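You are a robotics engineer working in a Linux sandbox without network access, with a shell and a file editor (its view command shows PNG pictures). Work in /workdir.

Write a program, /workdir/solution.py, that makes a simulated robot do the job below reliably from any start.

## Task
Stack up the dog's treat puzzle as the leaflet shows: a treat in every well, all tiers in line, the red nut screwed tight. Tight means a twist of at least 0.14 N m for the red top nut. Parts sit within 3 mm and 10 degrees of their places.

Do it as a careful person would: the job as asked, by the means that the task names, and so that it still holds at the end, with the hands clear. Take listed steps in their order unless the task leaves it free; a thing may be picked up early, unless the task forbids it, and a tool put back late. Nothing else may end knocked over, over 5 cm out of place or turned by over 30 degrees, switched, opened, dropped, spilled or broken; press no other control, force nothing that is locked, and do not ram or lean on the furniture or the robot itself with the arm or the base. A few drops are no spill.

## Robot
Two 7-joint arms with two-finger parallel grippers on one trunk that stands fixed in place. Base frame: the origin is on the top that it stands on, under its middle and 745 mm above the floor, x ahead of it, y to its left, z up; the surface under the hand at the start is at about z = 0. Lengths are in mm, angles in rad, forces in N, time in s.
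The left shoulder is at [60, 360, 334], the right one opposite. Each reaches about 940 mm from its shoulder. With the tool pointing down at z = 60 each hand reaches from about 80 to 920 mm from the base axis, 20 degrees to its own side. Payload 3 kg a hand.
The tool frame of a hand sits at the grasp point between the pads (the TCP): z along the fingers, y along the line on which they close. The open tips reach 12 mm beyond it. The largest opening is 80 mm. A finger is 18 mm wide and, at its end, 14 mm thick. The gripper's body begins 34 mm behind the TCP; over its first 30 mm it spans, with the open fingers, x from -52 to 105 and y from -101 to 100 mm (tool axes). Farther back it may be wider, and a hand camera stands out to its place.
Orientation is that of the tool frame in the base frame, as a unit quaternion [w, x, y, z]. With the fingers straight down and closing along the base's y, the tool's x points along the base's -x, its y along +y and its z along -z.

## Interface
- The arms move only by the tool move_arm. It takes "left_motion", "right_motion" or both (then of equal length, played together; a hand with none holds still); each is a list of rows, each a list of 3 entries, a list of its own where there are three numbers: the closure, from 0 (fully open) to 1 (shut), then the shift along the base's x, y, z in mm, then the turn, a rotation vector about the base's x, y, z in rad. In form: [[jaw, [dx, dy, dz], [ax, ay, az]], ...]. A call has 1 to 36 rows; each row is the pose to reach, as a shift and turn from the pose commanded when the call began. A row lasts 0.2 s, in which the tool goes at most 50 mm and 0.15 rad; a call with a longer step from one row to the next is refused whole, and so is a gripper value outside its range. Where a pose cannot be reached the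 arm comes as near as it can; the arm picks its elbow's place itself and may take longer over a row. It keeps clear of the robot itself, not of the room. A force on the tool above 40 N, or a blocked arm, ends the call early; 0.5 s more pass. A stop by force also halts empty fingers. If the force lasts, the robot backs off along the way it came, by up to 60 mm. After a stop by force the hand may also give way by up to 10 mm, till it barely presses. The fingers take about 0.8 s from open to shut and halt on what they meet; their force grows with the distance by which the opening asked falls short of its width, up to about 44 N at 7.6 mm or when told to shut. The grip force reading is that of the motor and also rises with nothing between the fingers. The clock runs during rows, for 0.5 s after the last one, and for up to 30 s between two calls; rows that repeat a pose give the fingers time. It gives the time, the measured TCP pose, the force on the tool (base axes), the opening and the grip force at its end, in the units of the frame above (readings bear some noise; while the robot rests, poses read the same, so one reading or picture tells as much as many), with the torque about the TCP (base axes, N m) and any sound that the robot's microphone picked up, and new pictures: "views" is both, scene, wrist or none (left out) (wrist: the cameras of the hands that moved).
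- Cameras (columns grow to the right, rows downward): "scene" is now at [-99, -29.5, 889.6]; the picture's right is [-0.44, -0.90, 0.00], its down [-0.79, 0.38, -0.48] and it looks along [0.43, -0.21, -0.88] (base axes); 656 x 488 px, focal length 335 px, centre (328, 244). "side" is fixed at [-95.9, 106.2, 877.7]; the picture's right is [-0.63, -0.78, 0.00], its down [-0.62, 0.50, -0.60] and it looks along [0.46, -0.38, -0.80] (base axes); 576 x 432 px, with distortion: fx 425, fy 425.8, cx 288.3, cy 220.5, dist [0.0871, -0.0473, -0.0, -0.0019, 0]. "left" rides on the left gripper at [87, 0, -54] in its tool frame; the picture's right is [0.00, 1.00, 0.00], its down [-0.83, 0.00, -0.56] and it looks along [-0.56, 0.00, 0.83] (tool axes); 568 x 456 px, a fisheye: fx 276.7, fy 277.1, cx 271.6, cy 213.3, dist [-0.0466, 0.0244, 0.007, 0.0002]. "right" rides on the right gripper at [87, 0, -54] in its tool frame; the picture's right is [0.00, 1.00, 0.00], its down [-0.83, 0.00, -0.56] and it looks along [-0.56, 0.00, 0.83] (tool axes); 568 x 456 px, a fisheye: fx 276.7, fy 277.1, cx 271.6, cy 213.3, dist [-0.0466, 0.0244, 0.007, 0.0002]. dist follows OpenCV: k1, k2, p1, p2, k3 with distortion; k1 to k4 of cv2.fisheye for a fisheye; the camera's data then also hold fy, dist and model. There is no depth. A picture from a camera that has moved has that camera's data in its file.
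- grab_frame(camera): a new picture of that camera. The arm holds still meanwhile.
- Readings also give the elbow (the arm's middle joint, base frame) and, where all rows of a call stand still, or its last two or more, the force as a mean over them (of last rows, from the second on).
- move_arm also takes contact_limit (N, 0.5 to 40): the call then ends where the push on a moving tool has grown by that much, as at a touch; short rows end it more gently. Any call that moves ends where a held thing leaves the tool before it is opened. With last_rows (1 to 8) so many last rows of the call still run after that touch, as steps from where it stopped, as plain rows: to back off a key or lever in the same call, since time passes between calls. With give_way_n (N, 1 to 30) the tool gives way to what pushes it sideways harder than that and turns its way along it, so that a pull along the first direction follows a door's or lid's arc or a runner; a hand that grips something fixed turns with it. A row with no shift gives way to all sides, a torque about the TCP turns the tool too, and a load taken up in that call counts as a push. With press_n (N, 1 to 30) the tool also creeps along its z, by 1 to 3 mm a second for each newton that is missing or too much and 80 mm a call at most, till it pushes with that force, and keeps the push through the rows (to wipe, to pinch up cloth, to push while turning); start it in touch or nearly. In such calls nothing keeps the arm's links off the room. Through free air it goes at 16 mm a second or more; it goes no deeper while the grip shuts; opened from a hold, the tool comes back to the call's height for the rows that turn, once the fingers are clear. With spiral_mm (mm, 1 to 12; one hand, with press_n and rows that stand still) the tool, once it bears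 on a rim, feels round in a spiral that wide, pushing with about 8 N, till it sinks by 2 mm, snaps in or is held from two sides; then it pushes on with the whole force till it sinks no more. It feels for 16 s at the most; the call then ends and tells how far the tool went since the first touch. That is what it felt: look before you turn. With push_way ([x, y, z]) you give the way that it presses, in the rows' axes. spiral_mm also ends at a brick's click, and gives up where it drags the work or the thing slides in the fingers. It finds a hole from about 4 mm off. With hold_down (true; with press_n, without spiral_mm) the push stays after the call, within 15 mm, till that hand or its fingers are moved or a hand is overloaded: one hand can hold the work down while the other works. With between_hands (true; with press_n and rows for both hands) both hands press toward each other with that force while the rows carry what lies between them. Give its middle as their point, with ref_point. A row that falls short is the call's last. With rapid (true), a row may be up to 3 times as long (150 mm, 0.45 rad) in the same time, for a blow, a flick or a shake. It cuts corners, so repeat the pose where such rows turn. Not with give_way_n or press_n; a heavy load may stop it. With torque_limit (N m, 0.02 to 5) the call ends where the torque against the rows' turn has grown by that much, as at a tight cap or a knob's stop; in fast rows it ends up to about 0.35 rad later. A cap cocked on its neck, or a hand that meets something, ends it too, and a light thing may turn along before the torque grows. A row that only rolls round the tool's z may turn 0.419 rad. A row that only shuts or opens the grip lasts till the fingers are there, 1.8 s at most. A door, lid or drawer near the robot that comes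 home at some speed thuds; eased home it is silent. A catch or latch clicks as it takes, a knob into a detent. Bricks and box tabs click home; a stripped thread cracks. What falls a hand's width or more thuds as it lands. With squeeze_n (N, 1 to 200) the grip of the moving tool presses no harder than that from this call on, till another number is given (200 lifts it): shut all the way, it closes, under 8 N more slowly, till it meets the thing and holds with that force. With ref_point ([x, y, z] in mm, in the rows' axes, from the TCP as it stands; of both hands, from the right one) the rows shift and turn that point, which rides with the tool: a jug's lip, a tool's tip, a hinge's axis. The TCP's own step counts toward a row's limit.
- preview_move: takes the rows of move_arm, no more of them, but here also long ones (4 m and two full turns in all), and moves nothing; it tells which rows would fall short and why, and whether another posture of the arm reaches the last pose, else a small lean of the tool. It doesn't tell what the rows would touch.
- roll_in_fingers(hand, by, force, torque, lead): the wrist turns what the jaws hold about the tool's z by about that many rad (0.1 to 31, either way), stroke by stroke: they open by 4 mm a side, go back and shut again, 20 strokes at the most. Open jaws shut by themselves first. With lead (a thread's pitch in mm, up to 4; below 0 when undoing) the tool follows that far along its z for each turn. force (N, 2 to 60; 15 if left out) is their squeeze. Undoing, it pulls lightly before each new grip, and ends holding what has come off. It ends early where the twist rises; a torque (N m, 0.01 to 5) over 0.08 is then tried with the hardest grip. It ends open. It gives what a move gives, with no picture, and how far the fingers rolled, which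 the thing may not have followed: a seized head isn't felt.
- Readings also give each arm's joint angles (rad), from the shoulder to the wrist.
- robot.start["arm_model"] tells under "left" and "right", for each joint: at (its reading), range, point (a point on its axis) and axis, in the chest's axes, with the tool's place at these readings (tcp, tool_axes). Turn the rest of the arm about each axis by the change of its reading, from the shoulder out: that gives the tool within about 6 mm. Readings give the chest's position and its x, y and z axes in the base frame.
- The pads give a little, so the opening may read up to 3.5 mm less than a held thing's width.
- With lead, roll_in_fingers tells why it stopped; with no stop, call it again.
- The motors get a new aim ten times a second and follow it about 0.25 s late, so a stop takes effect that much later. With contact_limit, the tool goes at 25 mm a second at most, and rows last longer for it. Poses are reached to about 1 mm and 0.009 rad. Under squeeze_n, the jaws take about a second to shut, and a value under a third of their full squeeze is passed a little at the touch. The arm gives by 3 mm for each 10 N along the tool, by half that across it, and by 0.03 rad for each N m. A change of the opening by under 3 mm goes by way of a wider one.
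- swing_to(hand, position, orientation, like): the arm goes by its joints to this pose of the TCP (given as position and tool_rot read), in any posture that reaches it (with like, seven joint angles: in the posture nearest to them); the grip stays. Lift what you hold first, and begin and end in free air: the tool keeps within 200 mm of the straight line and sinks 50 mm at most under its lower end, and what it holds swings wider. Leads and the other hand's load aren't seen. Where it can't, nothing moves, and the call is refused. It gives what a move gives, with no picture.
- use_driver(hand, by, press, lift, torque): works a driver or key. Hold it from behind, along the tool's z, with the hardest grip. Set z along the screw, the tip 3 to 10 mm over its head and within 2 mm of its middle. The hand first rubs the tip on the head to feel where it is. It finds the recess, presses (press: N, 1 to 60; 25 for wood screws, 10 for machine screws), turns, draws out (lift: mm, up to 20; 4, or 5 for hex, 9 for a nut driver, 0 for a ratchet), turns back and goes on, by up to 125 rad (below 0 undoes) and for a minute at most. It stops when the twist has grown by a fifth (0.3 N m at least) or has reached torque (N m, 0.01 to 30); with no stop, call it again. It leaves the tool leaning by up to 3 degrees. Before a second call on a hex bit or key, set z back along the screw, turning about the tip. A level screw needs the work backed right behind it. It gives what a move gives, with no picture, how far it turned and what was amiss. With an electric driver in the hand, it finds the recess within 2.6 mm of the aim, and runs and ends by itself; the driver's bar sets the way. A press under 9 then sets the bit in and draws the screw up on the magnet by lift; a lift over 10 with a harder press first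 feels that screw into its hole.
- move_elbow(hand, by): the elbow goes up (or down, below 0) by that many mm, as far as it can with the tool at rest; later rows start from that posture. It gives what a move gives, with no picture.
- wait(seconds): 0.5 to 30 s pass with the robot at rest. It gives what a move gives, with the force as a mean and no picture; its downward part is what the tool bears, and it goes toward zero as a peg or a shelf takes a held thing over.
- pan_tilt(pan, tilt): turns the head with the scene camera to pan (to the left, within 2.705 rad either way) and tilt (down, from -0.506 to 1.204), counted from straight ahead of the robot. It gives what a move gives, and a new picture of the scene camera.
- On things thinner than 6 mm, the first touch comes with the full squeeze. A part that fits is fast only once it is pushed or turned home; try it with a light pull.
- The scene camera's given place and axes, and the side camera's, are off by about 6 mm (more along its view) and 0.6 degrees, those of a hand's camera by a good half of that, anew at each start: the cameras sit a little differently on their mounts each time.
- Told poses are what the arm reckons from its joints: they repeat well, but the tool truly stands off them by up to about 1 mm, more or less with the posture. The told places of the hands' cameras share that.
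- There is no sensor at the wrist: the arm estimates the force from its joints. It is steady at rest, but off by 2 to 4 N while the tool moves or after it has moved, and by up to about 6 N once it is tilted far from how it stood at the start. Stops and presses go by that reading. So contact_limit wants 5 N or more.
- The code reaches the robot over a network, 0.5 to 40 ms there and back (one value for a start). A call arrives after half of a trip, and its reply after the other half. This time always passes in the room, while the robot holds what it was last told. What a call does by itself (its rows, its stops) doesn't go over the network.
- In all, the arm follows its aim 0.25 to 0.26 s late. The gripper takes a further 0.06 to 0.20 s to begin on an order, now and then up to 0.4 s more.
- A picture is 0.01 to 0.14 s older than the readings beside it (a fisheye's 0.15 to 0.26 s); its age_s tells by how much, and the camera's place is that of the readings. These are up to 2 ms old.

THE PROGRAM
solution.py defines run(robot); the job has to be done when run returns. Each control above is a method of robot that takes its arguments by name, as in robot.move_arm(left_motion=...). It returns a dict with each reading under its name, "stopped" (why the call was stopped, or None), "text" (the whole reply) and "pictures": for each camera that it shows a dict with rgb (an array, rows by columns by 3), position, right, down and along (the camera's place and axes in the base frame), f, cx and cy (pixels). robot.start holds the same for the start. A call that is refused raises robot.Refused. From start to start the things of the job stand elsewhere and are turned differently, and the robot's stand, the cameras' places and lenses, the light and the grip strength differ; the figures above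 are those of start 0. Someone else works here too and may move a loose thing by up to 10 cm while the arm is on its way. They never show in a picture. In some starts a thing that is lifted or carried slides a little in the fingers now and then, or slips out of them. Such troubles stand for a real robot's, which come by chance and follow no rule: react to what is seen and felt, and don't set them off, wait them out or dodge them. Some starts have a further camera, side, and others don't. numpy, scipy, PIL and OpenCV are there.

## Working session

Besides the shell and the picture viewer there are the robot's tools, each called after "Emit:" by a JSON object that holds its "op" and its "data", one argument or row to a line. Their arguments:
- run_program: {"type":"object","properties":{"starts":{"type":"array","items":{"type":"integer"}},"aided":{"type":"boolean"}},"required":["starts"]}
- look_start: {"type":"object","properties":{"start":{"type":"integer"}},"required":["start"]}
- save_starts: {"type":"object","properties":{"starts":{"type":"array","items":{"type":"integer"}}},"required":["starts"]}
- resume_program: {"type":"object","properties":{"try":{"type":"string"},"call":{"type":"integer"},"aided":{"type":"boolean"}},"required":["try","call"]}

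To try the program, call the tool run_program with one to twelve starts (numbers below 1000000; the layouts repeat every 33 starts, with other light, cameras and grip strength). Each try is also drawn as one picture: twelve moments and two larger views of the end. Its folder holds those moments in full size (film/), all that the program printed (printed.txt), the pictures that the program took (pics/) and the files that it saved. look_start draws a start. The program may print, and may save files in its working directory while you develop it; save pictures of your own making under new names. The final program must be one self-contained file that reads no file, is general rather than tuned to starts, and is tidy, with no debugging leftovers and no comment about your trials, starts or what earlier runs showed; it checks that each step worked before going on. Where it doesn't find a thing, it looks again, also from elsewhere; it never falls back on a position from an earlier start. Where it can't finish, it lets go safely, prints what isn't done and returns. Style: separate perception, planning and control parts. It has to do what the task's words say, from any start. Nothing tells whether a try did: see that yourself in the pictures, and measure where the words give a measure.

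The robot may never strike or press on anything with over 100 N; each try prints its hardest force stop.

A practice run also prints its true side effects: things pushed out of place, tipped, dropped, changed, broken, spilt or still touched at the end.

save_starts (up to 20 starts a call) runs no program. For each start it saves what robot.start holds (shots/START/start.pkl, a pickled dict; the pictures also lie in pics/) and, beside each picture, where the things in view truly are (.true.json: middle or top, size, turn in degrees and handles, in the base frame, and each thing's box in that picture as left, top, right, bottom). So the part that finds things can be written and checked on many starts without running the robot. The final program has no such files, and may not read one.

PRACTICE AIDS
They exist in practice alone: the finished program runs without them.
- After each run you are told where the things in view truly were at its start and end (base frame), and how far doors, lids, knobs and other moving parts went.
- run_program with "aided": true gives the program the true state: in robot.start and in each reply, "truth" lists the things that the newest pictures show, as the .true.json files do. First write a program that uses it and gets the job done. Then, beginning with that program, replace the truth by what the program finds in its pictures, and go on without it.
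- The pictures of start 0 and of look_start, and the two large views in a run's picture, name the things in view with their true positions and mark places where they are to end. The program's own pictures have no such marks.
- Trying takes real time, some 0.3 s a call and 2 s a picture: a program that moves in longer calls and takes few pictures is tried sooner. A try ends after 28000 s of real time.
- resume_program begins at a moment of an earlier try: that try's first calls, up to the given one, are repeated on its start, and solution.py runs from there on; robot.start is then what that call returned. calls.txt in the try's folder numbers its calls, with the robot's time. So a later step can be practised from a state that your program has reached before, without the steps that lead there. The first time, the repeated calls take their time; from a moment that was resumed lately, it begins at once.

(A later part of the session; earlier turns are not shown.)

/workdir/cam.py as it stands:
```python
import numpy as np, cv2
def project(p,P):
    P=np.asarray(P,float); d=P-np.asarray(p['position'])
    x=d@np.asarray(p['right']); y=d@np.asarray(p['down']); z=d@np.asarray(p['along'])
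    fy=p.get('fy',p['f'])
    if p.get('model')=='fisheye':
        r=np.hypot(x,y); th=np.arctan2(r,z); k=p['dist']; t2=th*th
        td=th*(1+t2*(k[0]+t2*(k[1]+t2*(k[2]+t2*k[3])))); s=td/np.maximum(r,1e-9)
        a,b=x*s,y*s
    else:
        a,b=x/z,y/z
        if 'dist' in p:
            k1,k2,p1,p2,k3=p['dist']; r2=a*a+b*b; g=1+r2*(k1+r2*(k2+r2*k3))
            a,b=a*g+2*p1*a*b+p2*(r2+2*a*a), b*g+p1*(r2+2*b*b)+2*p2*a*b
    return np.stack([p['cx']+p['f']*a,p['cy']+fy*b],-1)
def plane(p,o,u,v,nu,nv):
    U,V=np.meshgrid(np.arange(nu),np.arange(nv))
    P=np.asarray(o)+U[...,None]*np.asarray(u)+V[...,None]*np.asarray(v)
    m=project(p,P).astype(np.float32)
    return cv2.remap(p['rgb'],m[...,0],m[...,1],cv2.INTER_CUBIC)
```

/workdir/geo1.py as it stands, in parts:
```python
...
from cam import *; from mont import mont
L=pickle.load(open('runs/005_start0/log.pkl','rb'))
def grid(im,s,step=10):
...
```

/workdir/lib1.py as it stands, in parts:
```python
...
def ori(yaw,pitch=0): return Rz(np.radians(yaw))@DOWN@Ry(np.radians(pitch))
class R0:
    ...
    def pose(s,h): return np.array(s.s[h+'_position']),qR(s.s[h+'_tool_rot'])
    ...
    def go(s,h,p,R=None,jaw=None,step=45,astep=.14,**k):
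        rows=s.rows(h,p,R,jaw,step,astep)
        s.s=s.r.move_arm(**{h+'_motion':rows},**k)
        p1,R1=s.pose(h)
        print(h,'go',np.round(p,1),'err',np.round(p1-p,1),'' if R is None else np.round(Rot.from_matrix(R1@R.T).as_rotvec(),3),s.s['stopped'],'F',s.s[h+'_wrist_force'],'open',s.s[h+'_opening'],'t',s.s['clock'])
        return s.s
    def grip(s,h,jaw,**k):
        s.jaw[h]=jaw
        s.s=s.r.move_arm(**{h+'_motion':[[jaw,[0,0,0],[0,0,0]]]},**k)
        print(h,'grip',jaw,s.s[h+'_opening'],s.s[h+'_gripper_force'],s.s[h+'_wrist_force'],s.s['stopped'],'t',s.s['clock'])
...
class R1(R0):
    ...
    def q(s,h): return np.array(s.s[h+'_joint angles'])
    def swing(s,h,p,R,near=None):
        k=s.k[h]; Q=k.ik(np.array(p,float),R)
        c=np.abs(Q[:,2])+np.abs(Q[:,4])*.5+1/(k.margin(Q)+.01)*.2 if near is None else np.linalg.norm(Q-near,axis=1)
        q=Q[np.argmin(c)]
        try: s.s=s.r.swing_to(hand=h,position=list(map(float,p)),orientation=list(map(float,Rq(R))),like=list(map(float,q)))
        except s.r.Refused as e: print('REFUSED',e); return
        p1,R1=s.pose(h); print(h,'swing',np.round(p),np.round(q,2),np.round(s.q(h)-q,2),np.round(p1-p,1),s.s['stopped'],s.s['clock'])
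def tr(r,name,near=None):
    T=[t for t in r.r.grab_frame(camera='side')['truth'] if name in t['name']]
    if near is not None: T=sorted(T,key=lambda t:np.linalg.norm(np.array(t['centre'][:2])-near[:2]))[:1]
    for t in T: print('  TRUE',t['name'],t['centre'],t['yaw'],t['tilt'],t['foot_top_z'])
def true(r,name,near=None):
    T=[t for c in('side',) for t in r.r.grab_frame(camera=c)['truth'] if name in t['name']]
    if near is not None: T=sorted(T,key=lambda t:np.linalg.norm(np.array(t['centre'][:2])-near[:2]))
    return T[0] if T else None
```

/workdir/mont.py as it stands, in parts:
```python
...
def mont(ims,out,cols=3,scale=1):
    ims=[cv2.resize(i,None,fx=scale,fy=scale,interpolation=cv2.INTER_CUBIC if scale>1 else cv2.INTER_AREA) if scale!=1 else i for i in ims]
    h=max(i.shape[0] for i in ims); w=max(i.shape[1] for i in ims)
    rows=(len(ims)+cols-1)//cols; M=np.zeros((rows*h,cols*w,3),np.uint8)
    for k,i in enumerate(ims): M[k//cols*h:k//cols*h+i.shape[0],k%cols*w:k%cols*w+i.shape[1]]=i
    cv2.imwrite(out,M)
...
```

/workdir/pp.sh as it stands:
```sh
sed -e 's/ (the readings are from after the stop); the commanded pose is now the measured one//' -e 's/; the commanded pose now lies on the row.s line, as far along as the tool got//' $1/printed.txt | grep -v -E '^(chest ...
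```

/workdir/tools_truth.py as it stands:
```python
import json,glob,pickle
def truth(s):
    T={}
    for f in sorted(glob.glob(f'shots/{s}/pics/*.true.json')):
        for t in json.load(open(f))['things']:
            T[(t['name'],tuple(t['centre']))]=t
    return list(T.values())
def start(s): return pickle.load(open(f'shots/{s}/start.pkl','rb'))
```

Emit:
{"op": "resume_program", "data": {
  "try": "runs/008_start0",
  "call": 118,
  "aided": true
}}

```text
start 0: the program ran to its end; ended at 283 s after 27 calls; force stops 0; side effects: none; picture: runs/009_start0/film.png
truly, at the start (base frame, mm): teal puzzle tier middle [665.0, -424.0, 19.0], turned -49.0 degrees; orange puzzle tier middle [318.0, -71.0, 21.0], turned -135.0 degrees; purple puzzle tier middle [255.0, -7.0, 21.0], turned -135.0 degrees; yellow puzzle cover middle [544.0, -247.0, 17.0], turned 130.0 degrees; round dog treat middle [109.0, -230.0, 8.0], turned 94.0 degrees; round dog treat middle [204.0, -180.0, 18.0], turned -38.0 degrees; round dog treat middle [329.0, -431.0, 8.0], turned -3.0 degrees; round dog treat middle [549.0, -537.0, 8.0], turned -50.0 degrees; round dog treat middle [98.0, -61.0, 8.0], turned -103.0 degrees; round dog treat middle [520.0, -353.0, 18.0], turned -95.0 degrees; round dog treat middle [203.0, 71.0, 8.0], turned -164.0 degrees; round dog treat middle [386.0, -509.0, 8.0], turned 159.0 degrees; red top nut middle [417.0, -137.0, 21.0], turned -88.0 degrees; puzzle leaflet middle [639.0, -68.0, 133.0], turned -45.0 degrees; puzzle base middle [357.0, -265.0, 74.0], turned -45.0 degrees; white toy board middle [400.0, -223.0, 5.0], turned -45.0 degrees
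truly, at the end (base frame, mm): teal puzzle tier middle [356.0, -265.0, 55.0], turned 136.0 degrees; orange puzzle tier middle [356.0, -265.0, 77.0], turned -45.0 degrees; purple puzzle tier middle [357.0, -264.0, 99.0], turned 135.0 degrees; yellow puzzle cover middle [357.0, -264.0, 117.0], turned 135.0 degrees; round dog treat middle [109.0, -230.0, 8.0], turned 94.0 degrees; round dog treat middle [204.0, -180.0, 18.0], turned -38.0 degrees; round dog treat middle [329.0, -431.0, 8.0], turned -3.0 degrees; round dog treat middle [549.0, -537.0, 8.0], turned -50.0 degrees; round dog treat middle [98.0, -61.0, 8.0], turned -103.0 degrees; round dog treat middle [520.0, -353.0, 18.0], turned -95.0 degrees; round dog treat middle [203.0, 71.0, 8.0], turned -164.0 degrees; round dog treat middle [386.0, -509.0, 8.0], turned 159.0 degrees; red top nut middle [357.0, -265.0, 136.0], turned 40.0 degrees; puzzle base middle [357.0, -265.0, 74.0], turned -45.0 degrees; white toy board middle [400.0, -223.0, 5.0], turned -45.0 degrees; puzzle leaflet middle [639.0, -68.0, 133.0], turned -45.0 degrees
osition: [560.3, -480.1, 260.2]
right_tool_rot: [-0.001, 0.0, 1.0, -0.001]
right_wrist_force: [-0.1, -0.9, -0.2]
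right_mean force: [-0.21, -0.76, -0.21]
right_moment: [0.1, -0.14, -0.11]
right_opening: 79.6
right_gripper_force: 0.1
right_joint angles: [0.061, -0.01, -0.295, 2.279, -0.007, 0.874, -0.23]
right_elbow: [136.9, -379.0, 650.9]
chest position: [-0.1, -0.0, 334.0]
chest axes: [[1.0, 0.0, 0.0], [0.0, 1.0, 0.0], [0.0, 0.0, 1.0]]
head pan, tilt: [-0.45, 1.073]
fingers rolled: 0.035
strokes: 2
stopped: the twist at the wrist rose to the torque asked for
  TRUE red top nut [357.0, -265.0, 136.0] 40.0 0 [125.0, 148.0]
  TRUE yellow puzzle cover [357.0, -265.0, 117.0] 135.0 0 [110.0, 124.0]
  TRUE purple puzzle tier [357.0, -265.0, 99.0] 135.0 0 [88.0, 110.0]
  TRUE orange puzzle tier [357.0, -265.0, 77.0] -46.0 0 [66.0, 88.0]
  TRUE teal puzzle tier [357.0, -265.0, 55.0] 136.0 0 [44.0, 66.0]
  TRUE puzzle base [357.0, -265.0, 74.0] -45.0 0 [10.0, 137.0]
left grip 1 34.0 43.9 [-0.6, -1.3, 2.3] None t 279.4
clock: 280.5
left_position: [357.8, -265.2, 145.0]
left_tool_rot: [0.0, 0.952, -0.306, -0.007]
left_wrist_force: [-0.3, -2.6, 2.1]
left_moment: [0.43, -0.2, -0.06]
left_opening: 34.0
left_gripper_force: 44.2
left_joint angles: [0.552, 0.81, 0.717, 1.578, -0.59, 0.997, -2.316]
left_elbow: [262.9, 171.1, 507.1]
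right_position: [560.3, -480.1, 260.2]
right_tool_rot: [-0.001, 0.0, 1.0, -0.001]
right_wrist_force: [-0.3, -0.6, -0.4]
right_moment: [0.06, -0.15, -0.1]
right_opening: 79.6
right_gripper_force: 0.0
right_joint angles: [0.061, -0.01, -0.295, 2.279, -0.007, 0.874, -0.23]
right_elbow: [136.9, -379.0, 650.9]
left joints allow a turn about the tool's z of: [1.396, -5.061]
chest position: [-0.1, -0.0, 334.0]
chest axes: [[1.0, 0.0, 0.0], [0.0, 1.0, 0.0], [0.0, 0.0, 1.0]]
head pan, tilt: [-0.45, 1.073]
stopped in row 4 (left hand): the torque grew by the amount asked; the commanded pose is now the measured one
  TRUE red top nut [357.0, -265.0, 136.0] 40.0 0 [125.0, 148.0]
  TRUE yellow puzzle cover [357.0, -265.0, 117.0] 135.0 0 [110.0, 124.0]
  TRUE purple puzzle tier [357.0, -265.0, 99.0] 135.0 0 [88.0, 110.0]
  TRUE orange puzzle tier [357.0, -265.0, 77.0] -46.0 0 [66.0, 88.0]
  TRUE teal puzzle tier [357.0, -265.0, 55.0] 136.0 0 [44.0, 66.0]
  TRUE puzzle base [357.0, -265.0, 74.0] -45.0 0 [10.0, 137.0]
left grip 0 79.6 0.0 [-0.4, -1.5, 2.1] None t 281.7
left go [ 357.8 -264.9  225. ] err [-0.8 -0.2 -0.1]  None F [0.8, -0.8, 2.3] open 79.6 t 282.6
```

```bash
cd /workdir; sh pp.sh $(ls -d runs/*_start0 | tail -1) 300
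```

```text
clock: 264.0
left_position: [357.3, -264.8, 145.1]
left_tool_rot: [-0.001, 0.964, -0.264, -0.01]
left_wrist_force: [0.7, -2.4, 1.2]
left_mean force: [0.42, -2.16, 0.97]
left_moment: [0.36, 0.04, -0.02]
left_opening: 53.4
left_gripper_force: 0.1
left_joint angles: [0.56, 0.803, 0.705, 1.58, -0.574, 0.993, -2.236]
fingers rolled: 4.939
strokes: 4
stopped: the twist at the wrist rose to the torque asked for
  TRUE red top nut [357.0, -265.0, 136.0] 44.0 0 [125.0, 148.0]
  TRUE yellow puzzle cover [357.0, -265.0, 117.0] 135.0 0 [110.0, 124.0]
  TRUE purple puzzle tier [357.0, -265.0, 99.0] 135.0 0 [88.0, 110.0]
  TRUE orange puzzle tier [357.0, -264.0, 77.0] -46.0 0 [66.0, 88.0]
  TRUE teal puzzle tier [357.0, -265.0, 55.0] 136.0 0 [44.0, 66.0]
  TRUE puzzle base [357.0, -265.0, 74.0] -45.0 0 [10.0, 137.0]
clock: 277.6
left_position: [357.8, -265.2, 145.0]
left_tool_rot: [0.0, 0.952, -0.305, -0.008]
left_wrist_force: [-0.4, -2.0, 2.7]
left_mean force: [-0.35, -1.7, 2.28]
left_moment: [0.34, -0.13, -0.12]
left_opening: 52.7
left_gripper_force: 0.1
left_joint angles: [0.552, 0.81, 0.717, 1.578, -0.588, 0.995, -2.314]
fingers rolled: 0.035
strokes: 2
stopped: the twist at the wrist rose to the torque asked for
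  TRUE red top nut [357.0, -265.0, 136.0] 40.0 0 [125.0, 148.0]
  TRUE yellow puzzle cover [357.0, -265.0, 117.0] 135.0 0 [110.0, 124.0]
  TRUE purple puzzle tier [357.0, -265.0, 99.0] 135.0 0 [88.0, 110.0]
  TRUE orange puzzle tier [357.0, -265.0, 77.0] -46.0 0 [66.0, 88.0]
  TRUE teal puzzle tier [357.0, -265.0, 55.0] 136.0 0 [44.0, 66.0]
  TRUE puzzle base [357.0, -265.0, 74.0] -45.0 0 [10.0, 137.0]
left grip 1 34.0 43.9 [-0.6, -1.3, 2.3] None t 279.4
clock: 280.5
left_position: [357.8, -265.2, 145.0]
left_tool_rot: [0.0, 0.952, -0.306, -0.007]
left_wrist_force: [-0.3, -2.6, 2.1]
left_moment: [0.43, -0.2, -0.06]
left_opening: 34.0
left_gripper_force: 44.2
left_joint angles: [0.552, 0.81, 0.717, 1.578, -0.59, 0.997, -2.316]
stopped in row 4 (left hand): the torque grew by the amount asked; the commanded pose is now the measured one
  TRUE red top nut [357.0, -265.0, 136.0] 40.0 0 [125.0, 148.0]
  TRUE yellow puzzle cover [357.0, -265.0, 117.0] 135.0 0 [110.0, 124.0]
  TRUE purple puzzle tier [357.0, -265.0, 99.0] 135.0 0 [88.0, 110.0]
  TRUE orange puzzle tier [357.0, -265.0, 77.0] -46.0 0 [66.0, 88.0]
  TRUE teal puzzle tier [357.0, -265.0, 55.0] 136.0 0 [44.0, 66.0]
  TRUE puzzle base [357.0, -265.0, 74.0] -45.0 0 [10.0, 137.0]
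left grip 0 79.6 0.0 [-0.4, -1.5, 2.1] None t 281.7
left go [ 357.8 -264.9  225. ] err [-0.8 -0.2 -0.1]  None F [0.8, -0.8, 2.3] open 79.6 t 282.6
```

```bash
cd /workdir; grep -n -m3 roll runs/008_start0/calls.txt; cat lib1.py > solution.py; cat >> solution.py <<'E'
def run(robot):
    r=R0(robot); h='left'
    for tq in (0.09,0.14,0.2,0.25,0.3,0.4,0.5,0.7,1.0):
        r.s=robot.roll_in_fingers(hand=h,by=7 if tq<.1 else 1,force=15,torque=tq,lead=1.25)
        T=robot.grab_frame(camera='side')['truth']
        print('TQ',tq,r.s['clock'],r.s['text'].split('head pan')[1].split('\n')[1:],[(t['name'][:6],t['yaw']) for t in T if any(k in t['name'] for k in('nut','yellow','base'))])
    print(r.s.keys())
E
```

```text
104:104 124.6 s roll_in_fingers
111:111 179.8 s roll_in_fingers
118:118 234.8 s roll_in_fingers
```

Emit:
{"op": "resume_program", "data": {
  "try": "runs/008_start0",
  "call": 118,
  "aided": true
}}

```text
start 0: the program ran to its end; ended at 387 s after 18 calls; force stops 0; side effects: none; picture: runs/010_start0/film.png
truly, at the start (base frame, mm): teal puzzle tier middle [665.0, -424.0, 19.0], turned -49.0 degrees; orange puzzle tier middle [318.0, -71.0, 21.0], turned -135.0 degrees; purple puzzle tier middle [255.0, -7.0, 21.0], turned -135.0 degrees; yellow puzzle cover middle [544.0, -247.0, 17.0], turned 130.0 degrees; round dog treat middle [109.0, -230.0, 8.0], turned 94.0 degrees; round dog treat middle [204.0, -180.0, 18.0], turned -38.0 degrees; round dog treat middle [329.0, -431.0, 8.0], turned -3.0 degrees; round dog treat middle [549.0, -537.0, 8.0], turned -50.0 degrees; round dog treat middle [98.0, -61.0, 8.0], turned -103.0 degrees; round dog treat middle [520.0, -353.0, 18.0], turned -95.0 degrees; round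 dog treat middle [203.0, 71.0, 8.0], turned -164.0 degrees; round dog treat middle [386.0, -509.0, 8.0], turned 159.0 degrees; red top nut middle [417.0, -137.0, 21.0], turned -88.0 degrees; puzzle leaflet middle [639.0, -68.0, 133.0], turned -45.0 degrees; puzzle base middle [357.0, -265.0, 74.0], turned -45.0 degrees; white toy board middle [400.0, -223.0, 5.0], turned -45.0 degrees
truly, at the end (base frame, mm): teal puzzle tier middle [357.0, -265.0, 55.0], turned 136.0 degrees; orange puzzle tier middle [357.0, -264.0, 77.0], turned -46.0 degrees; purple puzzle tier middle [357.0, -265.0, 99.0], turned 135.0 degrees; yellow puzzle cover middle [357.0, -265.0, 117.0], turned 134.0 degrees; round dog treat middle [109.0, -230.0, 8.0], turned 94.0 degrees; round dog treat middle [204.0, -180.0, 18.0], turned -38.0 degrees; round dog treat middle [329.0, -431.0, 8.0], turned -3.0 degrees; round dog treat middle [549.0, -537.0, 8.0], turned -50.0 degrees; round dog treat middle [98.0, -61.0, 8.0], turned -103.0 degrees; round dog treat middle [520.0, -353.0, 18.0], turned -95.0 degrees; round dog treat middle [203.0, 71.0, 8.0], turned -164.0 degrees; round dog treat middle [386.0, -509.0, 8.0], turned 159.0 degrees; red top nut middle [357.0, -265.0, 136.0], turned 40.0 degrees; puzzle base middle [357.0, -265.0, 74.0], turned -45.0 degrees; white toy board middle [400.0, -223.0, 5.0], turned -45.0 degrees; puzzle leaflet middle [639.0, -68.0, 133.0], turned -45.0 degrees
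TQ 0.09 263.9 ['fingers rolled: 4.922', 'strokes: 4', 'stopped: the twist at the wrist rose to the torque asked for'] [('yellow', 135.0), ('red to', 58.0), ('puzzle', -45.0)]
TQ 0.14 277.6 ['fingers rolled: 0.035', 'strokes: 2', 'stopped: the twist at the wrist rose to the torque asked for'] [('yellow', 135.0), ('red to', 53.0), ('puzzle', -45.0)]
TQ 0.2 291.6 ['fingers rolled: 0.035', 'strokes: 2', 'stopped: the twist at the wrist rose to the torque asked for'] [('yellow', 135.0), ('red to', 46.0), ('puzzle', -45.0)]
TQ 0.25 305.5 ['fingers rolled: 0.035', 'strokes: 2', 'stopped: the twist at the wrist rose to the torque asked for'] [('yellow', 135.0), ('red to', 40.0), ('puzzle', -45.0)]
TQ 0.3 321.8 ['fingers rolled: 0.506', 'strokes: 2', 'stopped: the twist at the wrist rose to the torque asked for'] [('yellow', 135.0), ('red to', 40.0), ('puzzle', -45.0)]
TQ 0.4 338.9 ['fingers rolled: 0.995', 'strokes: 2'] [('yellow', 135.0), ('red to', 40.0), ('puzzle', -45.0)]
TQ 0.5 355.8 ['fingers rolled: 0.995', 'strokes: 2'] [('yellow', 134.0), ('red to', 40.0), ('puzzle', -45.0)]
TQ 0.7 371.6 ['fingers rolled: 0.995', 'strokes: 2'] [('yellow', 134.0), ('red to', 40.0), ('puzzle', -45.0)]
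TQ 1.0 387.2 ['fingers rolled: 0.995', 'strokes: 2'] [('yellow', 134.0), ('red to', 40.0), ('puzzle', -45.0)]
dict_keys(['stopped', 'text', 'clock', 'left_position', 'left_tool_rot', 'left_wrist_force', 'left_mean force', 'left_moment', 'left_opening', 'left_gripper_force', 'left_joint angles', 'left_elbow', 'right_position', 'right_tool_rot', 'right_wrist_force', 'right_mean force', 'right_moment', 'right_opening', 'right_gripper_force', 'right_joint angles', 'right_elbow', 'chest position', 'chest axes', 'head pan, tilt', 'fingers rolled', 'strokes', 'truth', 'pictures'])
```

```bash
cd /workdir; sh pp.sh $(ls -d runs/*_start0 | tail -1) 400 | head -4
```

```text
TQ 0.09 263.9 ['fingers rolled: 4.922', 'strokes: 4', 'stopped: the twist at the wrist rose to the torque asked for'] [('yellow', 135.0), ('red to', 58.0), ('puzzle', -45.0)]
TQ 0.14 277.6 ['fingers rolled: 0.035', 'strokes: 2', 'stopped: the twist at the wrist rose to the torque asked for'] [('yellow', 135.0), ('red to', 53.0), ('puzzle', -45.0)]
TQ 0.2 291.6 ['fingers rolled: 0.035', 'strokes: 2', 'stopped: the twist at the wrist rose to the torque asked for'] [('yellow', 135.0), ('red to', 46.0), ('puzzle', -45.0)]
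TQ 0.25 305.5 ['fingers rolled: 0.035', 'strokes: 2', 'stopped: the twist at the wrist rose to the torque asked for'] [('yellow', 135.0), ('red to', 40.0), ('puzzle', -45.0)]
```

```bash
cd /workdir; cat lib1.py > solution.py; cat >> solution.py <<'E'
def run(robot):
    r=R1(robot); A=np.array
    r.swing('right',[560,-480,260],ori(0))
    B=A([357.,-265,0]); Z=A([0,0,1.]); h='left'; off=38
    R=ori(45); p=A([255,-7,28.])-R[:,0]*off
    r.swing(h,p+Z*110,R); r.go(h,p+Z*50,R,jaw=0); r.go(h,p,R,step=20); r.grip(h,1,squeeze_n=200); r.go(h,p+Z*170,R)
    R=ori(-45); w=B-R[:,0]*off+Z*18
    r.swing(h,w+Z*165,R)
    def rep(tag):
        t=true(r,'purple'); q,RR=r.pose(h); print('RES',tag,np.round(RR.T@(q-w),1)[:2],'bottom',round(q[2]-18,1),r.s[h+'_wrist_force'],t['centre'],t['yaw'],t['tilt'],(r.s['stopped'] or '')[:60],r.s['clock'])
    for dx,dy in[(1.2,0),(-1.5,0),(0,1.5),(0,-2.2),(2.2,0)]:
        v=w+R@A([dx,dy,0]); r.go(h,v+Z*143,R); r.go(h,v+Z*141,R); rep(('above',dx,dy)); r.go(h,v+Z*108,R,contact_limit=15); rep('down'); r.go(h,v+Z*143,R,step=15)
    for dx,dy in[(0,3.5),(-3,-2)]:
        v=w+R@A([dx,dy,0]); r.go(h,v+Z*143,R); r.go(h,v+Z*141,R); r.go(h,v+Z*108,R,contact_limit=6); rep(('rim',dx,dy))
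        r.s=robot.move_arm(left_motion=[[1,[0,0,0],[0,0,0]]]*3,press_n=8,spiral_mm=5); rep('spiral'); print(r.s['text'].split('head pan')[1]); r.go(h,r.pose(h)[0]*[1,1,0]+Z*165,R,step=15)
    rep('end')
E
```

```text
(no output)
```

Emit:
{"op": "run_program", "data": {
  "starts": [0],
  "aided": true
}}

```text
start 0: the program ran to its end; ended at 63 s after 52 calls; force stops 0; side effects: tower purple is still touched; picture: runs/011_start0/film.png
truly, at the start (base frame, mm): teal puzzle tier middle [665.0, -424.0, 19.0], turned -49.0 degrees; orange puzzle tier middle [318.0, -71.0, 21.0], turned -135.0 degrees; purple puzzle tier middle [255.0, -7.0, 21.0], turned -135.0 degrees; yellow puzzle cover middle [544.0, -247.0, 17.0], turned 130.0 degrees; round dog treat middle [109.0, -230.0, 8.0], turned 94.0 degrees; round dog treat middle [204.0, -180.0, 18.0], turned -38.0 degrees; round dog treat middle [329.0, -431.0, 8.0], turned -3.0 degrees; round dog treat middle [549.0, -537.0, 8.0], turned -50.0 degrees; round dog treat middle [98.0, -61.0, 8.0], turned -103.0 degrees; round dog treat middle [520.0, -353.0, 18.0], turned -95.0 degrees; round dog treat middle [203.0, 71.0, 8.0], turned -164.0 degrees; round dog treat middle [386.0, -509.0, 8.0], turned 159.0 degrees; red top nut middle [417.0, -137.0, 21.0], turned -88.0 degrees; puzzle leaflet middle [639.0, -68.0, 133.0], turned -45.0 degrees; puzzle base middle [357.0, -265.0, 74.0], turned -45.0 degrees; white toy board middle [400.0, -223.0, 5.0], turned -45.0 degrees
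truly, at the end (base frame, mm): teal puzzle tier middle [665.0, -424.0, 19.0], turned -49.0 degrees; orange puzzle tier middle [318.0, -71.0, 21.0], turned -135.0 degrees; purple puzzle tier middle [357.0, -266.0, 159.0], turned 135.0 degrees; yellow puzzle cover middle [544.0, -247.0, 17.0], turned 130.0 degrees; round dog treat middle [109.0, -230.0, 8.0], turned 94.0 degrees; round dog treat middle [204.0, -180.0, 18.0], turned -38.0 degrees; round dog treat middle [329.0, -431.0, 8.0], turned -3.0 degrees; round dog treat middle [549.0, -537.0, 8.0], turned -50.0 degrees; round dog treat middle [98.0, -61.0, 8.0], turned -103.0 degrees; round dog treat middle [520.0, -353.0, 18.0], turned -95.0 degrees; round dog treat middle [203.0, 71.0, 8.0], turned -164.0 degrees; round dog treat middle [386.0, -509.0, 8.0], turned 159.0 degrees; red top nut middle [417.0, -137.0, 21.0], turned -88.0 degrees; puzzle base middle [357.0, -265.0, 74.0], turned -45.0 degrees; white toy board middle [400.0, -223.0, 5.0], turned -45.0 degrees; puzzle leaflet middle [639.0, -68.0, 133.0], turned -45.0 degrees
82.3 -290.3  161. ] err [-0.5 -0.8  0.5] [-0.006  0.     0.001] None F [0.8, -1.5, 0.6] open 53.4 t 30.8
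left go [ 382.3 -290.3  159. ] err [0.6 0.3 0. ] [0.003 0.003 0.001] None F [0.9, -0.9, 0.9] open 53.4 t 31.5
RES ('above', 2.2, 0) [2.6 0.7] bottom 141.0 [0.9, -0.9, 0.9] [356.0, -263.0, 153.0] 135.0 1  31.5
left go [ 382.3 -290.3  126. ] err [ 1.4 -1.1  1.4] [-0.003 -0.007  0.001] None F [4.6, -5.8, 1.9] open 53.4 t 33.3
RES down [-0.4  0.5] bottom 109.4 [4.6, -5.8, 1.9] [357.0, -265.0, 121.0] 135.0 0  33.3
left go [ 382.3 -290.3  161. ] err [-2.   1.6 -2.2] [0.002 0.004 0.001] None F [0.9, -0.7, -1.8] open 53.4 t 34.4
left go [ 386.3 -289.4  161. ] err [ 0.7 -0.5  0.1] [-0.001  0.003  0.001] None F [0.3, -2.2, -0.5] open 53.4 t 35.1
left go [ 386.3 -289.4  159. ] err [-0.1 -0.1  0.7] [-0.001  0.003  0.001] None F [2.1, -2.0, -0.8] open 53.4 t 35.9
left go [ 386.3 -289.4  126. ] err [-0.5 -0.7 14.3] [-0.001  0.003  0.001] stopped in row 1 (left hand): the force on the tool changed by as much as was asked; the commanded pose now lies on the row's line, as far along as the tool got F [0.3, -0.4, 0.4] open 53.4 t 37.6
RES ('rim', 0, 3.5) [0.  2.3] bottom 122.3 [0.3, -0.4, 0.4] [359.0, -263.0, 134.0] 135.0 1 stopped in row 1 (left hand): the force on the tool changed  37.6
RES spiral [-0.3  1.4] bottom 44.2 [1.4, -1.4, 4.0] [357.0, -265.0, 55.0] 135.0 0  46.5
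, tilt: [-0.45, 1.073]
left go [ 384.8 -291.1  165. ] err [-0.8  0.9 -2. ] [ 0.008 -0.001  0.001] None F [1.0, -1.5, -1.1] open 53.4 t 48.4
left go [ 384.6 -295.4  161. ] err [-0.1 -0.3 -0.6] [-0.001  0.003 -0.   ] None F [-0.1, -1.0, -0.6] open 53.4 t 49.1
left go [ 384.6 -295.4  159. ] err [ 0.1 -0.3  0. ] [-0.001  0.003 -0.   ] None F [-0.6, -2.0, -0.9] open 53.4 t 49.9
left go [ 384.6 -295.4  126. ] err [ 0.3  0.7 24.9] [ 0.  0. -0.] stopped in row 1 (left hand): the force on the tool changed by as much as was asked; the commanded pose now lies on the row's line, as far along as the tool got F [0.2, -0.7, -0.2] open 53.4 t 51.0
RES ('rim', -3, -2) [-2.7 -1.3] bottom 132.9 [0.2, -0.7, -0.2] [358.0, -268.0, 144.0] 135.0 0 stopped in row 1 (left hand): the force on the tool changed  51.0
RES spiral [-0.2 -0.5] bottom 53.5 [-0.6, -1.0, 0.0] [358.0, -265.0, 65.0] 133.0 1  60.8
, tilt: [-0.45, 1.073]
left go [ 383.8 -292.4  165. ] err [ 0.1 -0.4  0.4] [ 0.007  0.001 -0.   ] None F [-0.2, -3.1, 0.7] open 53.4 t 62.7
RES end [ 0.2 -0. ] bottom 147.4 [-0.2, -3.1, 0.7] [357.0, -266.0, 159.0] 135.0 1  62.7
```

```bash
cd /workdir; grep -v -E '^(left|right) ' $(ls -d runs/*_start0 | tail -1)/printed.txt | cut -c1-260;  cat lib1.py > solution.py; cat >> solution.py <<'E'
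def run(robot):
    r=R0(robot); h='left'; r.jaw[h]=1
    def roll(a,jaw,feed,**k):
        n=int(np.ceil(abs(a)/.4)); r.s=robot.move_arm(left_motion=[[jaw,[0,0,feed*i/n],[0,0,a*i/n]] for i in range(1,n+1)],**k)
        print('ROLL',a,r.s['left_position'],r.s['left_wrist_force'],r.s['left_moment'],r.s['left_opening'],r.s['left_joint angles'],r.s['stopped'],r.s['clock'])
    roll(1.2,1,0,squeeze_n=15); tr(r,'nut')
    for k in range(4):
        roll(-4.6,1,-4.6*1.25/6.283,torque_limit=0.3); tr(r,'nut'); r.grip(h,.42); roll(4.6,.42,0); r.grip(h,1)
E
```

```text
RES ('above', 1.2, 0) [1.7 0.7] bottom 140.5 [0.5, -1.1, 1.4] [356.0, -263.0, 152.0] 135.0 0  14.1
RES down [0.8 0.1] bottom 108.0 [2.5, -3.5, 1.1] [357.0, -265.0, 120.0] 135.0 1  15.9
RES ('above', -1.5, 0) [-1.7 -0.1] bottom 140.9 [-0.1, -2.7, -1.0] [358.0, -266.0, 152.0] 135.0 0  18.5
RES down [-1.  -0.5] bottom 120.9 [-1.3, -1.3, 0.9] [358.0, -266.0, 133.0] 135.0 1 stopped in row 1 (left hand): the force on the tool changed  20.4
RES ('above', 0, 1.5) [-0.6  0.9] bottom 140.7 [0.1, 0.7, 1.7] [358.0, -265.0, 152.0] 135.0 1  22.7
RES down [-0.4  0.9] bottom 108.3 [0.1, -3.7, 2.3] [357.0, -264.0, 120.0] 135.0 0  24.5
RES ('above', 0, -2.2) [ 0.3 -2.5] bottom 141.0 [-0.5, 1.3, 0.0] [355.0, -267.0, 152.0] 135.0 0  27.1
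RES down [-0.3 -0.7] bottom 108.3 [3.4, 2.9, -0.6] [357.0, -266.0, 120.0] 135.0 1  28.9
RES ('above', 2.2, 0) [2.6 0.7] bottom 141.0 [0.9, -0.9, 0.9] [356.0, -263.0, 153.0] 135.0 1  31.5
RES down [-0.4  0.5] bottom 109.4 [4.6, -5.8, 1.9] [357.0, -265.0, 121.0] 135.0 0  33.3
RES ('rim', 0, 3.5) [0.  2.3] bottom 122.3 [0.3, -0.4, 0.4] [359.0, -263.0, 134.0] 135.0 1 stopped in row 1 (left hand): the force on the tool changed  37.6
RES spiral [-0.3  1.4] bottom 44.2 [1.4, -1.4, 4.0] [357.0, -265.0, 55.0] 135.0 0  46.5
, tilt: [-0.45, 1.073]
RES ('rim', -3, -2) [-2.7 -1.3] bottom 132.9 [0.2, -0.7, -0.2] [358.0, -268.0, 144.0] 135.0 0 stopped in row 1 (left hand): the force on the tool changed  51.0
RES spiral [-0.2 -0.5] bottom 53.5 [-0.6, -1.0, 0.0] [358.0, -265.0, 65.0] 133.0 1  60.8
, tilt: [-0.45, 1.073]
RES end [ 0.2 -0. ] bottom 147.4 [-0.2, -3.1, 0.7] [357.0, -266.0, 159.0] 135.0 1  62.7
```

Emit:
{"op": "resume_program", "data": {
  "try": "runs/008_start0",
  "call": 103,
  "aided": true
}}

```text
start 0: the program ran to its end; ended at 116 s after 22 calls; force stops 0; side effects: tower nut is still touched; picture: runs/012_start0/film.png
truly, at the start (base frame, mm): teal puzzle tier middle [665.0, -424.0, 19.0], turned -49.0 degrees; orange puzzle tier middle [318.0, -71.0, 21.0], turned -135.0 degrees; purple puzzle tier middle [255.0, -7.0, 21.0], turned -135.0 degrees; yellow puzzle cover middle [544.0, -247.0, 17.0], turned 130.0 degrees; round dog treat middle [109.0, -230.0, 8.0], turned 94.0 degrees; round dog treat middle [204.0, -180.0, 18.0], turned -38.0 degrees; round dog treat middle [329.0, -431.0, 8.0], turned -3.0 degrees; round dog treat middle [549.0, -537.0, 8.0], turned -50.0 degrees; round dog treat middle [98.0, -61.0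, 8.0], turned -103.0 degrees; round dog treat middle [520.0, -353.0, 18.0], turned -95.0 degrees; round dog treat middle [203.0, 71.0, 8.0], turned -164.0 degrees; round dog treat middle [386.0, -509.0, 8.0], turned 159.0 degrees; red top nut middle [417.0, -137.0, 21.0], turned -88.0 degrees; puzzle leaflet middle [639.0, -68.0, 133.0], turned -45.0 degrees; puzzle base middle [357.0, -265.0, 74.0], turned -45.0 degrees; white toy board middle [400.0, -223.0, 5.0], turned -45.0 degrees
truly, at the end (base frame, mm): teal puzzle tier middle [356.0, -265.0, 55.0], turned 136.0 degrees; orange puzzle tier middle [357.0, -265.0, 77.0], turned -45.0 degrees; purple puzzle tier middle [357.0, -266.0, 99.0], turned 135.0 degrees; yellow puzzle cover middle [357.0, -265.0, 117.0], turned 135.0 degrees; round dog treat middle [109.0, -230.0, 8.0], turned 94.0 degrees; round dog treat middle [204.0, -180.0, 18.0], turned -38.0 degrees; round dog treat middle [329.0, -431.0, 8.0], turned -3.0 degrees; round dog treat middle [549.0, -537.0, 8.0], turned -50.0 degrees; round dog treat middle [98.0, -61.0, 8.0], turned -103.0 degrees; round dog treat middle [520.0, -353.0, 18.0], turned -95.0 degrees; round dog treat middle [203.0, 71.0, 8.0], turned -164.0 degrees; round dog treat middle [386.0, -509.0, 8.0], turned 159.0 degrees; red top nut middle [357.0, -265.0, 141.0], turned 6.0 degrees; puzzle base middle [357.0, -265.0, 74.0], turned -45.0 degrees; white toy board middle [400.0, -223.0, 5.0], turned -45.0 degrees; puzzle leaflet middle [639.0, -68.0, 133.0], turned -45.0 degrees
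ROLL 1.2 [357.2, -264.7, 154.2] [0.1, -1.3, 0.0] [0.21, 0.06, -0.1] 34.7 [1.264, 0.641, -0.162, 1.623, 0.124, 0.885, 1.466] None 81.7
  TRUE red top nut [357.0, -265.0, 147.0] -20.0 0 [135.0, 158.0]
ROLL -4.6 [357.5, -264.9, 152.9] [1.0, -2.4, 0.9] [0.04, -0.04, 0.1] 34.7 [0.599, 0.759, 0.651, 1.597, -0.531, 0.969, -2.756] None 84.9
  TRUE red top nut [357.0, -265.0, 145.0] 77.0 0 [134.0, 157.0]
left grip 0.42 46.6 0.1 [-0.1, 0.5, 0.5] None t 86.2
ROLL 4.6 [357.9, -264.4, 153.5] [-0.4, -2.2, 1.8] [0.25, 0.13, -0.1] 46.6 [1.271, 0.644, -0.173, 1.618, 0.134, 0.89, 1.471] None 89.1
left grip 1 35.4 11.9 [0.6, -2.3, -0.4] None t 91.0
ROLL -4.6 [356.8, -264.4, 152.6] [-0.5, 0.3, 0.7] [-0.1, 0.18, -0.08] 35.4 [0.595, 0.759, 0.656, 1.599, -0.536, 0.969, -2.763] None 93.9
  TRUE red top nut [357.0, -265.0, 143.0] 173.0 0 [132.0, 154.0]
left grip 0.42 46.2 0.1 [-1.2, -0.8, 1.3] None t 94.8
ROLL 4.6 [356.8, -264.8, 152.3] [0.1, -1.2, 0.1] [0.09, 0.06, 0.03] 46.2 [1.271, 0.644, -0.171, 1.62, 0.134, 0.887, 1.471] None 97.8
left grip 1 35.4 12.1 [1.5, -4.8, 1.8] None t 99.3
ROLL -4.6 [357.4, -265.6, 151.7] [0.3, -1.0, 0.5] [-0.01, 0.09, 0.01] 35.4 [0.616, 0.756, 0.632, 1.592, -0.522, 0.969, -2.77] None 102.2
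  TRUE red top nut [357.0, -265.0, 142.0] -91.0 0 [131.0, 153.0]
left grip 0.42 46.6 0.1 [0.1, -1.4, 1.9] None t 103.1
ROLL 4.6 [357.2, -265.7, 151.9] [-0.4, -2.0, 2.3] [0.15, 0.06, -0.04] 46.6 [1.26, 0.646, -0.159, 1.618, 0.129, 0.885, 1.477] None 106.0
left grip 1 35.4 12.0 [-0.6, -1.5, -0.3] None t 107.7
ROLL -4.6 [357.1, -264.6, 150.6] [-0.9, -1.1, 1.9] [0.16, 0.05, 0.02] 35.4 [0.613, 0.756, 0.635, 1.599, -0.525, 0.963, -2.77] None 110.6
  TRUE red top nut [357.0, -265.0, 141.0] 6.0 0 [130.0, 152.0]
left grip 0.42 46.2 0.0 [-0.4, -1.7, 1.7] None t 111.5
ROLL 4.6 [356.9, -265.1, 150.8] [-1.4, -1.9, 0.5] [0.14, -0.1, 0.1] 46.2 [1.267, 0.646, -0.166, 1.621, 0.129, 0.881, 1.475] None 114.4
left grip 1 34.7 12.0 [-0.6, -1.4, 1.0] None t 116.0
```

```bash
cd /workdir; sh pp.sh $(ls -d runs/*_start0 | tail -1) 400 | head -9
```

```text
ROLL 1.2 [357.2, -264.7, 154.2] [0.1, -1.3, 0.0] [0.21, 0.06, -0.1] 34.7 [1.264, 0.641, -0.162, 1.623, 0.124, 0.885, 1.466] None 81.7
  TRUE red top nut [357.0, -265.0, 147.0] -20.0 0 [135.0, 158.0]
ROLL -4.6 [357.5, -264.9, 152.9] [1.0, -2.4, 0.9] [0.04, -0.04, 0.1] 34.7 [0.599, 0.759, 0.651, 1.597, -0.531, 0.969, -2.756] None 84.9
  TRUE red top nut [357.0, -265.0, 145.0] 77.0 0 [134.0, 157.0]
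left grip 0.42 46.6 0.1 [-0.1, 0.5, 0.5] None t 86.2
ROLL 4.6 [357.9, -264.4, 153.5] [-0.4, -2.2, 1.8] [0.25, 0.13, -0.1] 46.6 [1.271, 0.644, -0.173, 1.618, 0.134, 0.89, 1.471] None 89.1
left grip 1 35.4 11.9 [0.6, -2.3, -0.4] None t 91.0
ROLL -4.6 [356.8, -264.4, 152.6] [-0.5, 0.3, 0.7] [-0.1, 0.18, -0.08] 35.4 [0.595, 0.759, 0.656, 1.599, -0.536, 0.969, -2.763] None 93.9
  TRUE red top nut [357.0, -265.0, 143.0] 173.0 0 [132.0, 154.0]
```

```bash
cd /workdir; df -h . | tail -1; cat > geo2.py <<'E'
import pickle,numpy as np,cv2
from cam import *; from mont import mont
from tools_truth import *
L=pickle.load(open('runs/006_start0/log.pkl','rb')); L5=pickle.load(open('runs/005_start0/log.pkl','rb'))
def pl(pic,o,u,v,w,h,s,step,lab):
    o,u,v=map(lambda a:np.array(a,float),(o,u,v))
    im=plane(pic,o,u/s,v/s,int(w*s),int(h*s))[...,::-1].copy()
    for k in range(0,w,step): cv2.line(im,(int(k*s),0),(int(k*s),im.shape[0]),(0,255,0),1) if 0 else cv2.putText(im,'|%d'%round((o+u*k)@np.abs(u)),(int(k*s)-1,12),0,.35,(255,0,0),1)
    for k in range(0,h,step): cv2.putText(im,'-%d'%round((o+v*k)@np.abs(v)) if (o+v*k)@np.abs(v)>=0 else '- m%d'%-round((o+v*k)@np.abs(v)),(0,int(k*s)+4),0,.35,(255,0,0),1)
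    for a in range(0,w,step):
        for b in range(0,h,step): cv2.circle(im,(int(a*s),int(b*s)),1,(0,0,255),-1)
    return im
sc=L[-1]['pic'] if L[-1]['cam']=='scene' else start(0)['pictures']['scene']
ims=[pl(L[0]['pic'],[-200,0,450],[1,0,0],[0,0,-1],400,500,1.2,50,''),
 pl(L5[8]['pic'],[-150,150,0],[1,0,0],[0,-1,0],500,650,1,50,''),
 pl(start(0)['pictures']['scene'],[-200,350,0],[1,0,0],[0,-1,0],1200,1200,.52,100,''),
 pl(L[0]['pic'],[330,-100,530],[1,0,0],[0,0,-1],220,230,2.6,20,''),
 pl(L[1]['pic'],[330,-100,530],[1,0,0],[0,0,-1],240,230,2.6,20,''),
 pl(L5[0]['pic'],[-150,-360,450],[1,0,0],[0,0,-1],500,500,1.2,50,''),]
mont(ims,'v/a.png',3)
E
python3 geo2.py
```

```text
/dev/vda        252G  1.8G   80G   3% /
```

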